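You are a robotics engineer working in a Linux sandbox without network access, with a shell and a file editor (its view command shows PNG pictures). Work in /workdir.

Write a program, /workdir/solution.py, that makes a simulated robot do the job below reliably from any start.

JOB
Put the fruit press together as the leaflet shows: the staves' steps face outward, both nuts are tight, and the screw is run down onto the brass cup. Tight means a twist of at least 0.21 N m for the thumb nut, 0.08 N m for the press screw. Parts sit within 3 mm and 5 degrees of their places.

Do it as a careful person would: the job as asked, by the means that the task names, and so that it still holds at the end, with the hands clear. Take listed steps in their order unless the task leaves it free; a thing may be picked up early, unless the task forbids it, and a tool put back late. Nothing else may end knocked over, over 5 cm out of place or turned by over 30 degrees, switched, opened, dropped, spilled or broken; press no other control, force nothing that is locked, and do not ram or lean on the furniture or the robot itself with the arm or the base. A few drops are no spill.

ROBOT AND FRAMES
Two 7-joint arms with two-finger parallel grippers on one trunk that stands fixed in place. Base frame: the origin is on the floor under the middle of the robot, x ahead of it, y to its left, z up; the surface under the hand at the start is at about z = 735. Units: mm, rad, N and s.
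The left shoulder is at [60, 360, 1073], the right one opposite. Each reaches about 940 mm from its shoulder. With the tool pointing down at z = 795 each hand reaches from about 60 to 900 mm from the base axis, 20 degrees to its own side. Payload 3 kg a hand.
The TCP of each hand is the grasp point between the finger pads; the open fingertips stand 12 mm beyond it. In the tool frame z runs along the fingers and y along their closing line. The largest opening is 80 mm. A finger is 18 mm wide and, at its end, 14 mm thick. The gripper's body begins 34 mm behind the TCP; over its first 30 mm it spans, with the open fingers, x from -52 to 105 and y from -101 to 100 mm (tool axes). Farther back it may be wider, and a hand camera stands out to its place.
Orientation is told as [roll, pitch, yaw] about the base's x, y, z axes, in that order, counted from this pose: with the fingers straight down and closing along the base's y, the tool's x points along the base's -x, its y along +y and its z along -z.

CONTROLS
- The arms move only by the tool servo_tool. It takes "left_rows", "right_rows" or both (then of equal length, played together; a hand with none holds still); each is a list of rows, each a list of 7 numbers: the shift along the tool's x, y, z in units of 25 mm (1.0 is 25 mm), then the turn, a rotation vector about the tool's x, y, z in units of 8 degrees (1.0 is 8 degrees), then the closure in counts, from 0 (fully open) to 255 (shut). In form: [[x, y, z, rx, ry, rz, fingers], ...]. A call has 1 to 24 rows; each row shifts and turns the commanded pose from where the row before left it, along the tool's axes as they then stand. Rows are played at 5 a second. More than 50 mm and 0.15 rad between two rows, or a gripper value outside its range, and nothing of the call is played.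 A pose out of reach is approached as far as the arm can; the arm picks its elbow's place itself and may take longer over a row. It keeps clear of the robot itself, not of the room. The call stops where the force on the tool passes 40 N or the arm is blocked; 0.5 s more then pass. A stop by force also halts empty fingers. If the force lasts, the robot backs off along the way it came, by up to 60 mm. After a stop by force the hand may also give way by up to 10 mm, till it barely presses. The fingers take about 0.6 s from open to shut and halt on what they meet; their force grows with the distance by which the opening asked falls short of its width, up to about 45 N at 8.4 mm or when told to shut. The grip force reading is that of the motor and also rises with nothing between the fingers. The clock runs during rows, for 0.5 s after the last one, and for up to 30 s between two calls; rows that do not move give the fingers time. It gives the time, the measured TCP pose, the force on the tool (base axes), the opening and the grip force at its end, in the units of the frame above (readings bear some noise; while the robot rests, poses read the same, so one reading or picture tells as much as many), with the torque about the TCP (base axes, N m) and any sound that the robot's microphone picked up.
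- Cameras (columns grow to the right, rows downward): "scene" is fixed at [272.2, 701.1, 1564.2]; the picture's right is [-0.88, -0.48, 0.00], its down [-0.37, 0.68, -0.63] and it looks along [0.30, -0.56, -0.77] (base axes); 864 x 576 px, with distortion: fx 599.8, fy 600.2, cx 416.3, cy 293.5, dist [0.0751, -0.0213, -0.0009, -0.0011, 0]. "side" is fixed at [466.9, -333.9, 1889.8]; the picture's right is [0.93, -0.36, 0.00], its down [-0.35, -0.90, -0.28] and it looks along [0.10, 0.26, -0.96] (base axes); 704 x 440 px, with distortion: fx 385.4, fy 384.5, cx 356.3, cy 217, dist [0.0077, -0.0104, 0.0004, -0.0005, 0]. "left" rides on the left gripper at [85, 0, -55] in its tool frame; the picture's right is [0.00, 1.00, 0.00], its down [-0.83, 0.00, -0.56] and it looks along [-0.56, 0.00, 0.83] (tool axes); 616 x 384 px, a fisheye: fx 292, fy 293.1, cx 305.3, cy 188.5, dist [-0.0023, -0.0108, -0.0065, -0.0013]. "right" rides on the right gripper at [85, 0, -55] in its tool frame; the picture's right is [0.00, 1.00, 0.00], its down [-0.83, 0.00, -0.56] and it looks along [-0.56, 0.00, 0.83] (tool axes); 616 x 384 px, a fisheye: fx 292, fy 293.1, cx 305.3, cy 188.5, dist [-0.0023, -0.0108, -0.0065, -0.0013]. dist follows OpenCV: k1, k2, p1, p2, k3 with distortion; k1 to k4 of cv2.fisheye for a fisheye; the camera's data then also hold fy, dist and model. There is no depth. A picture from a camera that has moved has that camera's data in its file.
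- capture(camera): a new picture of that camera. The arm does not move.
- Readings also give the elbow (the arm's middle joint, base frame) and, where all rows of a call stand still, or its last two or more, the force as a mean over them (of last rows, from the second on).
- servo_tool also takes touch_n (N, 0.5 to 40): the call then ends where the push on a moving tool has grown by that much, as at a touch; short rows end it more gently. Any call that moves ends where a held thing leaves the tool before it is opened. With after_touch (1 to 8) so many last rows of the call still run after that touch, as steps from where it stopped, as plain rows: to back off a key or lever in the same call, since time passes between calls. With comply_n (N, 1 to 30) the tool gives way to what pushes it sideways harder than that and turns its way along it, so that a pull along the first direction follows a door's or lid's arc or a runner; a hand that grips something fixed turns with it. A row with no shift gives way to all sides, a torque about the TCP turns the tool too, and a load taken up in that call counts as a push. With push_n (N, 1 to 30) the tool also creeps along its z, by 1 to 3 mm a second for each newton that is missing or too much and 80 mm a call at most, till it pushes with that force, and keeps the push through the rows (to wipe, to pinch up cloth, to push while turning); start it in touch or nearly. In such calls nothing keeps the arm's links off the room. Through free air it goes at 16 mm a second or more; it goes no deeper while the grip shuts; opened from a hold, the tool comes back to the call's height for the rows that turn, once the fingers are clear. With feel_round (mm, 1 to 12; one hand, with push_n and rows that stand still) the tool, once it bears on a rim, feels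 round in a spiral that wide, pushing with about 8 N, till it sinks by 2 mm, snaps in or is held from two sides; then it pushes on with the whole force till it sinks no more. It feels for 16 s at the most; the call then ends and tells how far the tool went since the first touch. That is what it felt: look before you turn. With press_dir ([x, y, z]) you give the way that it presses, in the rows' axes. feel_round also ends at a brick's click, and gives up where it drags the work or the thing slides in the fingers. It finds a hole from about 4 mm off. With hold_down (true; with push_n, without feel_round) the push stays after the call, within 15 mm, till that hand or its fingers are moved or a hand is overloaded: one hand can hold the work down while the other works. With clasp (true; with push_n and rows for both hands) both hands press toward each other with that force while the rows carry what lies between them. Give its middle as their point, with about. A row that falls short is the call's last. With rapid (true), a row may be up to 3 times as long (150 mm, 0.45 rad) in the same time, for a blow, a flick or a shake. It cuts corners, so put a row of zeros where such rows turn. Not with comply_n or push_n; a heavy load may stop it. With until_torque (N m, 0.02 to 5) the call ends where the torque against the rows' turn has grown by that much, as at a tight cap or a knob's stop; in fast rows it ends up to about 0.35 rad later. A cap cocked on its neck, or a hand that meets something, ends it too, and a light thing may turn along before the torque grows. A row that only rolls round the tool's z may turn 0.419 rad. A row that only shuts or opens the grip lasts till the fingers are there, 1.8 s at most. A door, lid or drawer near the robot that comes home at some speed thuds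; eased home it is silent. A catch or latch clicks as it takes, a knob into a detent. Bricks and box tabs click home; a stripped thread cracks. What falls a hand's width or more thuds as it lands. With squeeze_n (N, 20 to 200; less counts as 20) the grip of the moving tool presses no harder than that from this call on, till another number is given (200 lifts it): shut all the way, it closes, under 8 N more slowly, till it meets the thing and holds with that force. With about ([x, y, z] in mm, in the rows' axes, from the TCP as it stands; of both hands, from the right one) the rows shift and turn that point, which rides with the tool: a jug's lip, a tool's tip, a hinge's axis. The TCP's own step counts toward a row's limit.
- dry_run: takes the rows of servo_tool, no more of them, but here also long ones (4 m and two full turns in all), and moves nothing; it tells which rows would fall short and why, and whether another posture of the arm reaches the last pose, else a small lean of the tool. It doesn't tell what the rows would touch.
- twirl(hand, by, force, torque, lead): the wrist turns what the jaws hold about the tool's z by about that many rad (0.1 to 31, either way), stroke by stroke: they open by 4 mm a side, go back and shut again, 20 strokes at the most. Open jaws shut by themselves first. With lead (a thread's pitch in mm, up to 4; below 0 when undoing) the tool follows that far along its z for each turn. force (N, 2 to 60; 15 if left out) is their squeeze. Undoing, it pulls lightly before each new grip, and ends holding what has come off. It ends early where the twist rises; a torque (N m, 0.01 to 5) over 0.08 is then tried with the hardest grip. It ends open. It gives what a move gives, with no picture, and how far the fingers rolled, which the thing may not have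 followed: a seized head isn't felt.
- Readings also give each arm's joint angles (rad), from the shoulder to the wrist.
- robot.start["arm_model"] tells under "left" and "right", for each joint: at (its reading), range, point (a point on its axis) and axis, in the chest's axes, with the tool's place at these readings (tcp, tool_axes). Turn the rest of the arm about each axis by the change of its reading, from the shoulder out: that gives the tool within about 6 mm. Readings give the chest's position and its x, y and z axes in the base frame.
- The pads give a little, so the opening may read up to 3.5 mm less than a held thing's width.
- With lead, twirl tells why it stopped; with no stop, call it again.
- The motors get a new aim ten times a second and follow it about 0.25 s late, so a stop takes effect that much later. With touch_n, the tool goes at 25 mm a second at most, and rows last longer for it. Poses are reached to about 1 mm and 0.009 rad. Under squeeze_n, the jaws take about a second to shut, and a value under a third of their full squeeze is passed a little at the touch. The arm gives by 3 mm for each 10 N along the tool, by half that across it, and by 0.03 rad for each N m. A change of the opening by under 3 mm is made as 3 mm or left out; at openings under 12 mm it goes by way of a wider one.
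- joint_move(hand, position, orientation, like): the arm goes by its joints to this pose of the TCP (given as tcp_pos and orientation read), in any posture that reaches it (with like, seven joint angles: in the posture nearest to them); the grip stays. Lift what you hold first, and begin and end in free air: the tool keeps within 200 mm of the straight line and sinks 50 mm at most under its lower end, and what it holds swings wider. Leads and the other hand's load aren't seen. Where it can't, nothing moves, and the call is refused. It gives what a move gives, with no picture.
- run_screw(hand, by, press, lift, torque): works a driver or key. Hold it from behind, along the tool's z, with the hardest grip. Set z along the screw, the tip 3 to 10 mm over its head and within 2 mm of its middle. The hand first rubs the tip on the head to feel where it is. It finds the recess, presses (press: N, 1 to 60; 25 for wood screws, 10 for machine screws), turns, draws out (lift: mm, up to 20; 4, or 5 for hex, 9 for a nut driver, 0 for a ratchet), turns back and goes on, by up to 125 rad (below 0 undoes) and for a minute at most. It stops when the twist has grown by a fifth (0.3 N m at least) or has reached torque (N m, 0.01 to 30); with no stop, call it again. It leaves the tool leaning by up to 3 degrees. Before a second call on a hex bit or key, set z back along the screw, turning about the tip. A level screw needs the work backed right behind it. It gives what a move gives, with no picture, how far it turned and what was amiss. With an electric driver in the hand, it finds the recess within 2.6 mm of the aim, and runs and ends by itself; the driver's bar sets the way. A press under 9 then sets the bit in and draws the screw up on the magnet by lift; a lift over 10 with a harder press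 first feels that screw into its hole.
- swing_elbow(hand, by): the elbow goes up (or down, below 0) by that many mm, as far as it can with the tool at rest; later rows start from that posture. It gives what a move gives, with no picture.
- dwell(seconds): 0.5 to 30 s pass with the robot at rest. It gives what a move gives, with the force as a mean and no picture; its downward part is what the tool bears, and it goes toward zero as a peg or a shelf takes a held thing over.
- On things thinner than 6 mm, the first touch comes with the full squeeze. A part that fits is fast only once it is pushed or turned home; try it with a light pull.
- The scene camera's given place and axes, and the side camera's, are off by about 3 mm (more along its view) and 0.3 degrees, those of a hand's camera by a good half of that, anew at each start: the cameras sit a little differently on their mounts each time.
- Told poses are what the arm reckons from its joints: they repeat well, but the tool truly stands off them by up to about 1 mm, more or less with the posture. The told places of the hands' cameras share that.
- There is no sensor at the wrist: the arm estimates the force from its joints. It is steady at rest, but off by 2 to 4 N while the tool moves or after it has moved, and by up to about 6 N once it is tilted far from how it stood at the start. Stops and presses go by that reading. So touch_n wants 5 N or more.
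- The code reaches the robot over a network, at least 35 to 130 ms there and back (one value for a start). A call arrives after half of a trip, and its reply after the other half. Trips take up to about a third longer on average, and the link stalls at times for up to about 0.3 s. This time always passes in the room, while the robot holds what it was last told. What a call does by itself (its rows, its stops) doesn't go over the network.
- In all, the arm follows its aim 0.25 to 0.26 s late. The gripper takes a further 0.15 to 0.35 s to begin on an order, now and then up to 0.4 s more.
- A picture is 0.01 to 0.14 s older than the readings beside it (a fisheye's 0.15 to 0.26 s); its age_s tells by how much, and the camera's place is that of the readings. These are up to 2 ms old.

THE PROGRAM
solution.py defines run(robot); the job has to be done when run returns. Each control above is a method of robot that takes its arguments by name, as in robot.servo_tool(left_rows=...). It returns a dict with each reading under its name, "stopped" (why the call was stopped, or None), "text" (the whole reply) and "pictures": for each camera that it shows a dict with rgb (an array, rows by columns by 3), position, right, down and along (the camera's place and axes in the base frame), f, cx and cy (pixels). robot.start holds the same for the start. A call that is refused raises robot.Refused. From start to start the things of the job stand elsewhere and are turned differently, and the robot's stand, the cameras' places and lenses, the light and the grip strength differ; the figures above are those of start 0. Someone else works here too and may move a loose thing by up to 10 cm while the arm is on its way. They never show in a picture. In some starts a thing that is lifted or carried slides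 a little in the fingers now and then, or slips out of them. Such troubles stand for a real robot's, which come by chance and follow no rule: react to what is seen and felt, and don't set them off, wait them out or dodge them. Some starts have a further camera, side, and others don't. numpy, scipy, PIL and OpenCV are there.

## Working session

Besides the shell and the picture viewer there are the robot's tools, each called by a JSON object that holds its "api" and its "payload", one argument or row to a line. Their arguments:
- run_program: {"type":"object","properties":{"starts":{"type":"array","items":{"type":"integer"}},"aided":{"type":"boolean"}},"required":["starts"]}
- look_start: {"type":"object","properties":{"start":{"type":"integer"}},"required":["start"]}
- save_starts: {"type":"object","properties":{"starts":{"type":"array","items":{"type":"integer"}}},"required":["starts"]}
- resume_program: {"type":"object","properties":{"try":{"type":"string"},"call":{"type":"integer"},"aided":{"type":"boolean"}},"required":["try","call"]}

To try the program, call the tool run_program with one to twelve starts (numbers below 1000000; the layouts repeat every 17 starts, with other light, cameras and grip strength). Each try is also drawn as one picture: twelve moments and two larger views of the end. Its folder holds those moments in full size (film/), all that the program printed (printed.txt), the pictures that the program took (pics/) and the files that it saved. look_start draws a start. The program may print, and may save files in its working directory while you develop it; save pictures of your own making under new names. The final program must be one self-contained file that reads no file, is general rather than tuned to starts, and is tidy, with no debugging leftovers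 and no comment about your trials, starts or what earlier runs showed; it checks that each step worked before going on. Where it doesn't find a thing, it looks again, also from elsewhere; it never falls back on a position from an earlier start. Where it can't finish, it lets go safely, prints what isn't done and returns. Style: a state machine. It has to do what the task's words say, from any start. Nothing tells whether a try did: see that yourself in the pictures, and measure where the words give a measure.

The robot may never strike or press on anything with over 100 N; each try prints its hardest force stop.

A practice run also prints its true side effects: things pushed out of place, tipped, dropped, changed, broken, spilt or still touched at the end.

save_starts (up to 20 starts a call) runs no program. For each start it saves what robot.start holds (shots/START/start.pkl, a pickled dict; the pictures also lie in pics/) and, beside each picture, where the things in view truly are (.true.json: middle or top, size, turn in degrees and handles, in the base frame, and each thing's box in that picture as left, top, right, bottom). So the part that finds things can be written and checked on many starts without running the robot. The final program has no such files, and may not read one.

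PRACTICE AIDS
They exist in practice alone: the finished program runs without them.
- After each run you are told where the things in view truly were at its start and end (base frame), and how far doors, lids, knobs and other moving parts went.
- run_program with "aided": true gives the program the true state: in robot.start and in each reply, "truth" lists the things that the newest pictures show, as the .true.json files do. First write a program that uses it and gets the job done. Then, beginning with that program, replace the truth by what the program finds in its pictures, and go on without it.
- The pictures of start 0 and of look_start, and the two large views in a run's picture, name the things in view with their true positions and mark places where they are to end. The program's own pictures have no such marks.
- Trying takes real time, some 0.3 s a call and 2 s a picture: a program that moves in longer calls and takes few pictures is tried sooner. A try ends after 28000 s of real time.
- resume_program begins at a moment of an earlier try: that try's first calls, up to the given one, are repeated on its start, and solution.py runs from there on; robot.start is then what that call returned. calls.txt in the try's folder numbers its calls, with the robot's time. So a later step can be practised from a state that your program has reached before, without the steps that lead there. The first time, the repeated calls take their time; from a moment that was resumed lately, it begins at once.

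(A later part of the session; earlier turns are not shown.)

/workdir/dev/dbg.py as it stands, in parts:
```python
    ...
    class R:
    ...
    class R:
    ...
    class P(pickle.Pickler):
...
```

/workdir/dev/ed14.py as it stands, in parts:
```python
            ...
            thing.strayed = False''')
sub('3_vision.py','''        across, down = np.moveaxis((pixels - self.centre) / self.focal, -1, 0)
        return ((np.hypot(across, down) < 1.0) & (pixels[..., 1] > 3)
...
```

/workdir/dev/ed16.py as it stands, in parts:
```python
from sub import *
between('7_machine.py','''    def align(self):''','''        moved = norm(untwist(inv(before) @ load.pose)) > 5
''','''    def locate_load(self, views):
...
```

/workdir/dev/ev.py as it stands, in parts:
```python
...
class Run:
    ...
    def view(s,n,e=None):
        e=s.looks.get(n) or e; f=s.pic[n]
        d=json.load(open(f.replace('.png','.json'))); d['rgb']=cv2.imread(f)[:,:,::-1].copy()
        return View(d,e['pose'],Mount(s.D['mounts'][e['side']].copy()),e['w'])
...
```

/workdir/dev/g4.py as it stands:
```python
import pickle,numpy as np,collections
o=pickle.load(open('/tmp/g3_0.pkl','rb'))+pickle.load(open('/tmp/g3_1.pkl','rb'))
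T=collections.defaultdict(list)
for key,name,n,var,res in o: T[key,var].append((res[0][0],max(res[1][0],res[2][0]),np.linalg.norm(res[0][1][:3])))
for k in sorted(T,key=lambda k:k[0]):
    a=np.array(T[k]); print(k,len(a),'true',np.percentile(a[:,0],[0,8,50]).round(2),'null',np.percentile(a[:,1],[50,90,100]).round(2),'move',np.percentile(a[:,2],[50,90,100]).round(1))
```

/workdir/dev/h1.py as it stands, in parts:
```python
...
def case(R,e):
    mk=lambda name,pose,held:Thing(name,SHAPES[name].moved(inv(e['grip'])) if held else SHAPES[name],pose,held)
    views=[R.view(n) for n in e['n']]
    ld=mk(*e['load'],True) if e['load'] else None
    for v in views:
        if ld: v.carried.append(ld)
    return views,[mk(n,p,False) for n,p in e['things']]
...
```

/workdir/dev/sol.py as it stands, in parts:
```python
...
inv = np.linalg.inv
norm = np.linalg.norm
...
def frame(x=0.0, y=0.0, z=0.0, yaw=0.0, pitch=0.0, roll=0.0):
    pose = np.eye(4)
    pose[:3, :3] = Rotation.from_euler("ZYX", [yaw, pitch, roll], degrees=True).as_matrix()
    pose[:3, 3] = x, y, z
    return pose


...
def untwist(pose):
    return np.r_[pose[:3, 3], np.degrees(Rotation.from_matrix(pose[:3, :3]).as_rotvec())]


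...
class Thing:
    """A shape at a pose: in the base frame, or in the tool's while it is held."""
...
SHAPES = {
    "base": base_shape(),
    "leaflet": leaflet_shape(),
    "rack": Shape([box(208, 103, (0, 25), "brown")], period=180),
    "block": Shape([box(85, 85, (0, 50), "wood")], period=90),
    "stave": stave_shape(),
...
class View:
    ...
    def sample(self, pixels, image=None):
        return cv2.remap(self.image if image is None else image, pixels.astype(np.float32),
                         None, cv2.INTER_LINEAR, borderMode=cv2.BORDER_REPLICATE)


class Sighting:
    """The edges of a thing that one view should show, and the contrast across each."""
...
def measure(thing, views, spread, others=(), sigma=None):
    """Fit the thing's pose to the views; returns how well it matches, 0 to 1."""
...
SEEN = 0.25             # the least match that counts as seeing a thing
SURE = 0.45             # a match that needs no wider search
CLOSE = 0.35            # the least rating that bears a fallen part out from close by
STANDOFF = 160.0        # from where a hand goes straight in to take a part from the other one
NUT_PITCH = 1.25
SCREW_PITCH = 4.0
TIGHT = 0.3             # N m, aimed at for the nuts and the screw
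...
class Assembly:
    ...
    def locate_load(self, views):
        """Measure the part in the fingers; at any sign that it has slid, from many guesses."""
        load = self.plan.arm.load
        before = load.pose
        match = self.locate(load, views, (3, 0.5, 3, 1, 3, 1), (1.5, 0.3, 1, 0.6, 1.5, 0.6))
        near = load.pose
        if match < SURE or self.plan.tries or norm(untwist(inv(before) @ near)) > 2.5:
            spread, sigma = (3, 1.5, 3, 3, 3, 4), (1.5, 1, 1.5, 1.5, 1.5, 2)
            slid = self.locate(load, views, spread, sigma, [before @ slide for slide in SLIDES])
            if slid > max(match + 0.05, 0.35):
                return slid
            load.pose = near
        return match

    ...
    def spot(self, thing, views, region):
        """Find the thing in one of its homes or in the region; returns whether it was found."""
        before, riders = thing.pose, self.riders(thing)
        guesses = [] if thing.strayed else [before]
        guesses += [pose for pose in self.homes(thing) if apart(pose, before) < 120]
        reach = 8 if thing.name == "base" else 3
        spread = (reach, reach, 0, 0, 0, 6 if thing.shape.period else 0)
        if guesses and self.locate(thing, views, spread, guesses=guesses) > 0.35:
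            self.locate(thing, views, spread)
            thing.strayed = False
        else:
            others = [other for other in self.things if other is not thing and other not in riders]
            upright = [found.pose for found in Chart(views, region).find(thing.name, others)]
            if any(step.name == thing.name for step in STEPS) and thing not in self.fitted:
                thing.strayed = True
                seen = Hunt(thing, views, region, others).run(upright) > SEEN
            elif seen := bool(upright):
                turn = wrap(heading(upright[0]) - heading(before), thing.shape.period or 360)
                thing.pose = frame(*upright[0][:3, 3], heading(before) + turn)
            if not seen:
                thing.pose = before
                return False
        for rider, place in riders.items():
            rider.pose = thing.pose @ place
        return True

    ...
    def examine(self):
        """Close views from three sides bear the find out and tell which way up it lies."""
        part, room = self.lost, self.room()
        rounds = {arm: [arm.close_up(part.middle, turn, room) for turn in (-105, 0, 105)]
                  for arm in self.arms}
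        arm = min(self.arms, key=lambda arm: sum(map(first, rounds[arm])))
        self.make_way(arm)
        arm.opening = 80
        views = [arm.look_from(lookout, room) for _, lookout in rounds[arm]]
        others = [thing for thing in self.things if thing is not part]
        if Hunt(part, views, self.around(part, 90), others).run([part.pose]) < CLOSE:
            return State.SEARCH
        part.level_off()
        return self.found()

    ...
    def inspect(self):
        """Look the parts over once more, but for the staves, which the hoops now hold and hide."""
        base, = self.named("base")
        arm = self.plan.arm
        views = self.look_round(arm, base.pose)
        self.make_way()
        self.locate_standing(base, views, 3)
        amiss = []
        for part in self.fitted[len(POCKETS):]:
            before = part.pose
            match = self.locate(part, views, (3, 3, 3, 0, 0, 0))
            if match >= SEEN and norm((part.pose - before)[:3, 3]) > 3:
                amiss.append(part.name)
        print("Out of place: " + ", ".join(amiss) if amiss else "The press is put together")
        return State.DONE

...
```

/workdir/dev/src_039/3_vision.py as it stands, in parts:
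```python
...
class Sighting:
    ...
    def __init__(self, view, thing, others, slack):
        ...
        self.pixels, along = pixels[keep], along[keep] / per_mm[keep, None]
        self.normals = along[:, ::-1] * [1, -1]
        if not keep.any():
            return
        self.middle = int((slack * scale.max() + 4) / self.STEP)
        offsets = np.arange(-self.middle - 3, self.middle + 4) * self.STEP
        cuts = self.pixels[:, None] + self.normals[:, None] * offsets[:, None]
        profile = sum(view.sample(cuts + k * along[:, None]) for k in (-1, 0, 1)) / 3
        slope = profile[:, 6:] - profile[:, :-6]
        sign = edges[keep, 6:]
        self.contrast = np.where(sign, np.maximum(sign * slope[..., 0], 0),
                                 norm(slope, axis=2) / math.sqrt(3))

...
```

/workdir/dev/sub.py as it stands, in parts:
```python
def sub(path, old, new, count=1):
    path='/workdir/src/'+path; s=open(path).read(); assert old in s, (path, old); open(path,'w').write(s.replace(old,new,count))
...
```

View /workdir/out/a.png

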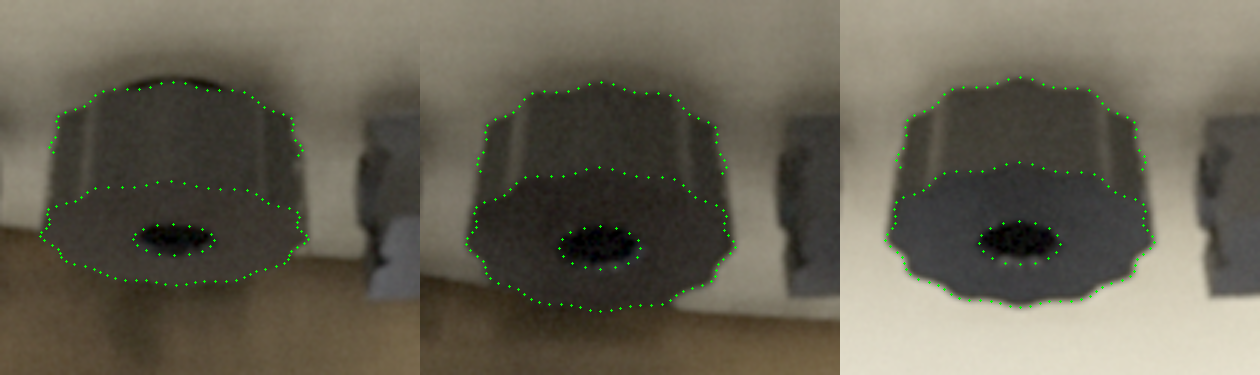

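```bash
cd /workdir/dev; cat > g10.py <<'E'
from h1 import *
import collections, sol
init=Sighting.__init__; P=[1,0]
def new(self,view,thing,others,slack):
    init(self,view,thing,others,slack)
    if len(self.points) and P[1]:
        offsets=np.arange(-self.middle-3,self.middle+4)*self.STEP
        prof=view.sample(self.pixels[:,None]+self.normals[:,None]*offsets[:,None])
        self.contrast=self.contrast*np.clip(P[0]/(prof.mean(axis=(1,2))+1e-3),1,3)[:,None]**P[1]
Sighting.__init__=new
runs=sorted(glob.glob('/workdir/runs/03[89]_start*'))[int(sys.argv[1])::2]
out=[]
for d in runs:
    name=d.split('/')[-1]; R=Run(name)
    st=[(c[0],c[1]) for c in R.D['checks']]; seen=set(); cnt=collections.Counter()
    for e in R.events:
        if e.get('hunt'): continue
        state=[s for n,s in st if n<e['n'][-1]][-1]
        key=(state,e['name'],e['held'])
        if (key,e['n'][-1]) in seen or cnt[key]>=(5 if e['name']=='nut' else 1) or e['m']<.05: continue
        if not (state in('GRASP','CHECK','REACH')): continue
        if e['name'] not in('nut','stave','wide hoop','plate'): continue
        seen.add((key,e['n'][-1])); cnt[key]+=1
        views,others=case(R,e)
        for var in ((1,0),(80,.6),(70,1)):
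            P[:]=var; res=[]
            for off in (np.eye(4),frame(9,9,0,yaw=15),frame(-19,17,5,yaw=-15)):
                t=Thing(e['name'],SHAPES[e['name']],e['after']@off)
                m=measure(t,views,(3,3,0,0,0,6),others)
                res.append((m,untwist(inv(e['after'])@t.pose)))
            out.append((key,name,e['n'][-1],var,res))
pickle.dump(out,open(f'/tmp/g3_{sys.argv[1]}.pkl','wb'))
E
time (OMP_NUM_THREADS=1 python3 g10.py 0 & OMP_NUM_THREADS=1 python3 g10.py 1; wait); python3 g4.py | sed -E "s/[(),']//g; s/False //; s/ +/ /g"
```

```text
CHECK nut 1 0 68 true [0.42 0.53 0.66] null [0.16 0.21 0.25] move [0. 0. 0.1]
CHECK nut 80 0.6 68 true [0.53 0.64 0.73] null [0.17 0.22 0.27] move [0. 0. 0.1]
CHECK nut 70 1 68 true [0.56 0.66 0.75] null [0.18 0.23 0.28] move [0. 0. 0.1]
CHECK plate 1 0 24 true [0.44 0.47 0.65] null [0.1 0.15 0.17] move [0. 0. 0.]
CHECK plate 80 0.6 24 true [0.55 0.6 0.73] null [0.14 0.17 0.18] move [0. 0. 0.]
CHECK plate 70 1 24 true [0.57 0.62 0.73] null [0.16 0.21 0.21] move [0. 0. 0.]
CHECK stave 1 0 24 true [0.48 0.49 0.54] null [0.21 0.25 0.29] move [0. 0. 0.1]
CHECK stave 80 0.6 24 true [0.48 0.49 0.56] null [0.22 0.26 0.31] move [0. 0. 0.1]
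CHECK stave 70 1 24 true [0.48 0.49 0.55] null [0.22 0.26 0.31] move [0. 0. 0.1]
CHECK wide hoop 1 0 24 true [0.63 0.69 0.79] null [0.2 0.27 0.28] move [0.1 0.2 0.3]
CHECK wide hoop 80 0.6 24 true [0.71 0.74 0.83] null [0.24 0.29 0.3 ] move [0.1 0.2 1.5]
CHECK wide hoop 70 1 24 true [0.71 0.72 0.84] null [0.24 0.29 0.31] move [0.1 0.2 1.6]
GRASP nut 1 0 70 true [0.19 0.47 0.6 ] null [0.14 0.17 0.2 ] move [0. 0. 0.1]
GRASP nut 80 0.6 70 true [0.31 0.55 0.68] null [0.16 0.19 0.22] move [0. 0.1 0.2]
GRASP nut 70 1 70 true [0.38 0.59 0.72] null [0.18 0.21 0.22] move [0. 0.1 0.3]
GRASP plate 1 0 24 true [0.43 0.44 0.51] null [0.07 0.1 0.13] move [0. 0.1 0.1]
GRASP plate 80 0.6 24 true [0.44 0.45 0.53] null [0.07 0.09 0.14] move [0. 0.1 0.1]
GRASP plate 70 1 24 true [0.44 0.44 0.52] null [0.07 0.09 0.13] move [0. 0.1 0.1]
GRASP stave 1 0 24 true [0.45 0.48 0.59] null [0.28 0.37 0.38] move [0. 0. 0.]
GRASP stave 80 0.6 24 true [0.52 0.55 0.64] null [0.29 0.38 0.4 ] move [0. 0. 0.]
GRASP stave 70 1 24 true [0.51 0.55 0.64] null [0.29 0.38 0.4 ] move [0. 0. 0.1]
GRASP wide hoop 1 0 24 true [0.44 0.5 0.64] null [0.11 0.13 0.13] move [0. 0. 0.]
GRASP wide hoop 80 0.6 24 true [0.51 0.54 0.67] null [0.13 0.14 0.15] move [0. 0.1 0.1]
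GRASP wide hoop 70 1 24 true [0.53 0.55 0.69] null [0.14 0.16 0.17] move [0. 0.1 0.1]
REACH nut 1 0 71 true [0.5 0.58 0.73] null [0.12 0.15 0.25] move [0. 0. 0.]
REACH nut 80 0.6 71 true [0.6 0.69 0.78] null [0.13 0.17 0.25] move [0. 0. 0.1]
REACH nut 70 1 71 true [0.62 0.7 0.79] null [0.14 0.18 0.26] move [0. 0. 0.1]
REACH plate 1 0 24 true [0.49 0.53 0.63] null [0.06 0.11 0.13] move [0. 0.1 0.1]
REACH plate 80 0.6 24 true [0.49 0.54 0.64] null [0.06 0.11 0.13] move [0. 0.1 0.1]
REACH plate 70 1 24 true [0.49 0.53 0.64] null [0.06 0.11 0.13] move [0. 0.1 0.1]
REACH stave 1 0 24 true [0.4 0.49 0.63] null [0.21 0.28 0.3 ] move [0. 0. 0.]
REACH stave 80 0.6 24 true [0.42 0.51 0.65] null [0.22 0.28 0.31] move [0. 0. 0.]
REACH stave 70 1 24 true [0.41 0.51 0.64] null [0.22 0.28 0.31] move [0. 0. 0.]
REACH wide hoop 1 0 24 true [0.53 0.57 0.7 ] null [0.13 0.15 0.17] move [0. 0. 0.]
REACH wide hoop 80 0.6 24 true [0.56 0.59 0.72] null [0.14 0.16 0.16] move [0. 0. 0.1]
REACH wide hoop 70 1 24 true [0.56 0.59 0.73] null [0.14 0.16 0.18] move [0. 0. 0.1]
real	1m41.037s
user	3m13.651s
sys	0m0.776s
```

```bash
cd /workdir/dev; python3 - <<'E'
from sub import *
sub('3_vision.py','''        slope = profile[:, 6:] - profile[:, :-6]
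''','''        shade = np.clip(profile.mean(axis=(1, 2), keepdims=True) / 70, 1 / 3, 1)
        slope = (profile[:, 6:] - profile[:, :-6]) / shade
''')
E
cd ..; ./build.sh; dev/lg.sh 039_start101 318 352 "." 190 | grep -v "^[A-Z]" | head -40; dev/lg.sh 039_start95 400 999 "@" 100 | tail -9; grep -h -A30 "^INSPECT" runs/03[89]_start*/log.txt | grep "@" | awk -F'[][]' '{split($2,a," "); d=sqrt(a[1]^2+a[2]^2+a[3]^2); if (d>1.8) print d, $1, $2}' | sort -rn | head -12
```

```text
  #318 t674 l 3  [400.1 544.8 1129.8 -0.1 0.0 0.3] F[1.6 -1.1 -1.5] Tz 0.11 w 25.8  
  #319 t677 r 11  [505.9 -310.3 844.2 39.9 0.1 0.1] F[-0.3 0.2 2.6] Tz 0.13 w 44.4  
    @320 plate m0.61 [1.7 -0.5 0.0 0.0 0.0 0.0] -> [507.2 -309.3 735.0 40.0]
  #322 t680 r 11 touch_n=8 [507.7 -309.3 800.7 39.9 0.1 0.1] F[-1.1 0.1 0.6] Tz -0.01 w 44.4  
    @323 plate m0.47 [-0.5 0.3 0.0 0.0 0.0 0.0] -> [506.6 -309.4 735.0 40.0]
  #324 t682 r 1  [507.5 -309.0 800.8 40.0 -0.4 -0.0] F[-1.2 0.6 1.0] Tz -0.01 w 27.1  
  #325 t683 r 4  [507.6 -309.6 824.4 39.9 -0.4 -0.0] F[-0.1 0.3 -0.6] Tz 0.01 w 27.1  
  #326 t688 r 20  [592.4 -86.0 969.3 56.8 0.1 -0.1] F[-0.5 -1.3 1.8] Tz 0.15 w 26.9  
  #328 t689 r 3  [581.4 -88.2 969.7 56.8 0.1 -0.1] F[-1.5 -0.1 1.7] Tz 0.01 w 26.9  
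    @329 plate(held) m0.68 [0.6 -0.0 3.3 -0.2 1.7 0.0] -> [0.6 -0.0 3.3 -0.2 1.7 0.0]
    @329 base m0.73 [-0.4 1.5 0.0 0.0 0.0 0.4] -> [593.9 -84.7 734.2 -87.6]
    @329 base m0.77 [-0.1 0.1 0.9 0.0 0.0 -0.2] -> [594.0 -84.5 735.1 -87.9]
  #330 t692 r 8 touch_n=10 [594.2 -83.8 952.2 57.3 -0.1 -1.7] F[-0.8 -0.5 2.0] Tz 0.13 w 26.9  
  #331 t697 r 24 touch_n=6 [594.7 -84.4 883.5 57.3 -0.1 -1.7] F[-0.8 -0.6 1.2] Tz 0.14 w 26.7  
  #332 t698 r 8 touch_n=6 [595.1 -83.5 875.1 57.3 -0.1 -1.8] F[-1.6 0.6 1.5] Tz 0.06 w 26.7  stopped in row 5 (right hand): TOUCH
  #333 t700 r 7 touch_n=6 [593.8 -84.8 875.1 57.3 -0.1 -1.7] F[-1.3 1.4 1.7] Tz 0.09 w 26.7  stopped in row 4 (right hand): TOUCH
  #334 t717 r 2 push_n=8 feel_round=3 [594.1 -86.8 875.0 57.2 -0.4 -1.7] F[2.0 2.3 9.1] Tz 0.02 w 26.7  the right tool went since the first touch: [0.1, -1.9, -0.2]
  !!! the plate did not go in
  #335 t718 r 4  [592.5 -88.1 894.9 56.2 -0.3 -1.3] F[-0.3 -0.2 0.3] Tz 0.1 w 26.7  
  #336 t720 r 6  [594.7 -84.6 972.4 57.2 0.1 -1.9] F[0.0 -1.9 0.6] Tz 0.21 w 26.7  
  #338 t721 r 3  [583.9 -86.9 971.9 57.2 0.1 -1.9] F[-0.8 0.5 1.1] Tz 0.19 w 26.7  
    @339 plate(held) m0.70 [-0.4 -0.0 5.9 -0.2 -0.4 0.0] -> [0.4 -0.0 9.2 -0.4 1.3 0.0]
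    @339 base m0.75 [-0.1 -0.3 0.0 0.0 0.0 -0.1] -> [593.8 -84.5 735.1 -87.9]
    @339 base m0.77 [-0.0 0.0 0.2 0.0 0.0 -0.1] -> [593.8 -84.5 735.3 -88.0]
  #340 t724 r 7 touch_n=10 [593.8 -84.3 959.0 57.3 -0.3 -1.3] F[-0.5 0.4 0.7] Tz 0.18 w 26.7  
  #341 t729 r 24 touch_n=6 [594.0 -85.2 892.4 56.8 -0.8 -1.2] F[-0.3 -0.6 1.4] Tz 0.21 w 26.7  
  #342 t732 r 9 touch_n=6 [594.9 -85.4 875.1 56.8 -0.8 -1.3] F[-1.4 0.0 1.1] Tz 0.12 w 26.7  stopped in row 9 (right hand): TOUCH
  #343 t733 r 5 touch_n=6 [593.6 -83.6 875.2 56.8 -0.4 -1.3] F[-1.1 0.4 1.3] Tz 0.17 w 26.7  stopped in row 4 (right hand): TOUCH
  #344 t750 r 2 push_n=8 feel_round=3 [594.2 -86.3 874.8 56.0 -0.6 -1.5] F[-0.2 -0.3 11.8] Tz 0.39 w 26.7  the right tool went since the first touch: [0.3, -2.8, -0.2]
  !!! the plate did not go in
  #345 t751 r 4  [592.5 -86.0 895.1 57.0 -0.5 -1.4] F[-0.3 0.1 -0.5] Tz 0.02 w 26.7  
  #346 t753 r 6  [594.6 -85.0 979.0 57.0 -0.1 -1.2] F[-1.4 -0.6 0.3] Tz 0.14 w 26.7  
  #348 t754 r 3  [583.5 -87.3 978.2 57.0 -0.1 -1.2] F[-0.4 1.1 1.3] Tz 0.08 w 26.7  
    @349 plate(held) m0.71 [0.9 0.0 1.1 -0.1 -0.2 -0.0] -> [1.3 -0.0 10.2 -0.5 1.1 0.0]
    @349 base m0.76 [-0.0 -0.1 0.0 0.0 0.0 0.1] -> [593.7 -84.4 735.3 -87.9]
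    @349 base m0.76 [0.0 -0.0 -0.1 0.0 0.0 0.0] -> [593.7 -84.4 735.2 -87.9]
  #350 t757 r 8 touch_n=10 [594.2 -83.4 959.6 56.9 -0.6 -1.1] F[0.3 1.0 2.2] Tz 0.28 w 26.7  
  #351 t762 r 24 touch_n=6 [593.7 -84.6 893.0 56.9 -0.6 -1.1] F[-0.7 0.4 1.4] Tz 0.24 w 26.7  
  #352 t765 r 9 touch_n=6 [594.1 -84.7 874.8 56.9 -0.6 -1.1] F[-0.3 0.0 1.7] Tz 0.04 w 26.7  stopped in row 9 (right hand): TOUCH
    @511 base m0.74 [0.1 -0.9 0.0 0.0 0.0 0.1] -> [650.1 80.7 734.7 -91.9]
    @511 wide hoop m0.55 [0.7 -0.6 -0.3 -0.0 -0.0 0.0] -> [650.1 81.9 797.9 178.4]
    @511 narrow hoop m0.51 [1.3 -0.5 -2.7 0.0 0.0 0.0] -> [648.7 82.4 860.1 179.3]
    @511 plate m0.78 [-0.5 0.6 0.1 -0.0 0.0 -0.0] -> [650.0 80.9 798.1 -56.6]
    @511 cup m0.63 [-0.6 0.3 -0.6 -0.0 -0.0 -0.0] -> [649.8 80.7 856.9 -86.4]
    @511 beam m0.68 [0.3 -0.7 -0.6 0.0 -0.0 -0.0] -> [650.8 81.5 906.5 87.9]
    @511 nut m0.64 [1.1 0.4 -0.1 0.0 0.0 -0.0] -> [647.0 -17.1 924.5 31.6]
    @511 nut m0.62 [-1.1 0.2 -0.1 0.0 0.0 0.0] -> [653.6 178.8 924.6 -158.1]
    @511 screw m0.65 [0.2 -1.1 -0.1 0.0 0.0 0.0] -> [650.8 81.5 874.5 87.4]
3.03809     @511 narrow hoop m0.51  1.3 -0.5 -2.7 0.0 0.0 0.0
2.56905     @653 narrow hoop m0.49  1.4 -0.8 -2.0 0.0 -0.0 -0.0
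2.48395     @501 wide hoop m0.50  0.4 -0.5 -2.4 0.0 0.0 -0.0
2.34521     @480 nut m0.71  2.1 1.0 -0.3 0.0 0.0 0.0
2.23383     @480 narrow hoop m0.64  0.7 0.3 -2.1 0.0 0.0 -0.0
2.14709     @499 cup m0.69  -1.1 0.4 -1.8 -0.0 -0.0 -0.0
2.12838     @488 narrow hoop m0.60  -2.0 0.2 -0.7 0.0 -0.0 0.0
2.04695     @499 wide hoop m0.51  0.3 0.7 -1.9 0.0 -0.0 -0.0
2.04206     @484 cup m0.64  -1.4 -0.5 -1.4 0.0 -0.0 0.0
2.02485     @715 narrow hoop m0.60  -2.0 0.1 -0.3 -0.0 -0.0 -0.0
2.01494     @563 narrow hoop m0.58  0.6 -0.3 -1.9 -0.0 -0.0 0.0
2.0025     @543 wide hoop m0.60  0.0 -0.1 -2.0 -0.0 0.0 -0.0
```

```bash
cd /workdir; grep -B9 -A7 "stopped on its way" runs/039_start88/log.txt | cut -c1-260; sed -n '/^class Arm/,$p' src/5_arms.py | grep -n "def " 
```

```text
CARRY after #169 cpu 77
  #170 t340 r 4  [590.6 191.2 863.2 88.4 -0.4 -10.2] F[-0.3 -0.2 1.9] Tz -0.15 w 7.0  
  #171 t346 r 24  [747.2 -54.6 995.4 197.2 0.1 -10.2] F[-0.4 -0.8 1.1] Tz 0.08 w 7.0 q3 43 
  #172 t347 r 2  [747.2 -54.8 994.9 197.2 0.1 -10.2] F[-0.8 -1.6 1.3] Tz 0.08 w 7.0 q3 43 
ALIGN after #172 cpu 77
  #174 t348 r 3  [750.8 -57.0 997.0 197.7 0.1 -10.1] F[0.7 0.9 1.8] Tz 0.04 w 7.0  right hand out of reach, approached as far as the arm can: row 1 (row 1: the arm is stretched; short by 7.0 mm and 0.0 rad)
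  #175 t350 r 10  [606.0 -120.6 997.4 197.6 0.1 -10.2] F[1.4 1.4 2.1] Tz 0.08 w 7.0 q3 56 
  #176 t352 r 3  [608.7 -124.9 993.9 197.1 0.1 -10.2] F[-0.1 0.1 1.0] Tz 0.1 w 7.0 q3 56 
  #177 t354 r 13  [741.8 -66.4 1046.8 197.0 0.2 -10.2] F[-0.2 0.2 2.4] Tz 0.08 w 7.0 q3 41 right hand out of reach, approached as far as the arm can: row 8 (row 8: the arm is stretched; short by 16.0 mm and 0.0 rad)
  !!! the right arm was stopped on its way
RECOVER after #177 cpu 78
CARRY after #177 cpu 78
  #178 t355 r 4  [739.8 -66.3 1055.0 197.1 0.2 -10.1] F[0.0 0.7 2.3] Tz -0.02 w 7.0 q3 41 right hand out of reach, approached as far as the arm can: row 2 (row 2: the arm is stretched; short by 9.0 mm and 0.0 rad)
  #179 t356 r 4  [746.8 -56.8 994.3 197.1 0.1 -10.2] F[-1.8 -1.1 0.5] Tz -0.02 w 7.0  
ALIGN after #179 cpu 78
  #181 t358 r 3  [754.6 -61.0 1000.1 197.5 -0.0 -9.6] F[-0.3 -1.2 0.5] Tz 0.01 w 7.0  
    @182 stave(held) m0.70 [-1.0 -0.0 -0.0 0.5 0.3 -0.3] -> [-1.0 -0.0 -0.0 0.5 0.3 -0.3]
6:    def __init__(self, robot, side, readings):
16:    def reading(self, name):
20:    def pose(self):
25:    def opening(self):
29:    def opening(self, width):
33:    def look(self):
39:    def easy_yaw(self, pose):
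45:    def wound(self):
49:    def wrist(self, pose, forearm=None):
55:    def links(self, pose):
66:    def strain(self, pose):
76:    def cost(self, pose, fingers, room):
89:    def above(self, pose, room, points=None, floor=MARGIN):
100:    def facing(self, pose):
104:    def close_up(self, target, turn, room):
113:    def outline(self):
121:    def ends(self, goal):
126:    def route(self, goal, room):
144:    def rows(self, poses):
148:    def can_carry(self, pick, put):
157:    def call(self, control, **arguments):
165:    def play(self, poses, **options):
170:    def move(self, goal, step=45.0, **options):
174:    def arch(self, goal, room):
180:    def travel(self, goal, room):
189:    def look_from(self, goal, room):
195:    def swing(self, goal):
206:    def splayed(self):
210:    def park(self, room):
217:    def lower(self, goal, touch, beyond=0.0):
233:    def grip(self, width):
237:    def press(self, poses, force, **options):
242:    def rolls(self, angle, step):
247:    def feel_twist(self, angle):
253:    def check_load(self):
258:def meeting(giver, other):
265:def move_together(arms, goals):
```

```bash
cd /workdir/dev; python3 - <<'E'
from sub import *
f='7_machine.py'
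sub(f,'''SURE = 0.45             # a match that needs no wider search
CLOSE = 0.35            # the least rating that bears a fallen part out from close by
''','''CLEAR = 0.35            # the least that counts where it is the best of many guesses
SURE = 0.45             # a match that needs no wider search
''')
sub(f,'max(match + 0.05, 0.35)','max(match + 0.05, CLEAR)')
sub(f,'guesses=guesses) > 0.35:','guesses=guesses) > CLEAR:')
sub(f,'< CLOSE:','< CLEAR:')
sub(f,'''            if match >= SEEN and norm((part.pose - before)[:3, 3]) > 3:
''','''            if match >= SEEN and norm((part.pose - before)[:3, 3]) > TOLERANCE:
''')
sub(f,'''NUT_PITCH = 1.25
''','''TOLERANCE = 4.0         # the 3 mm that a part may be off, and the error of measuring it
NUT_PITCH = 1.25
''')
E
cd ..; grep -n "CLOSE" src/*; ./build.sh 1 dev/dbg.py; python3 -c "import ast;ast.parse(open('solution.py').read())"; awk 'length>100' dev/sol.py
```

```text
(no output)
```

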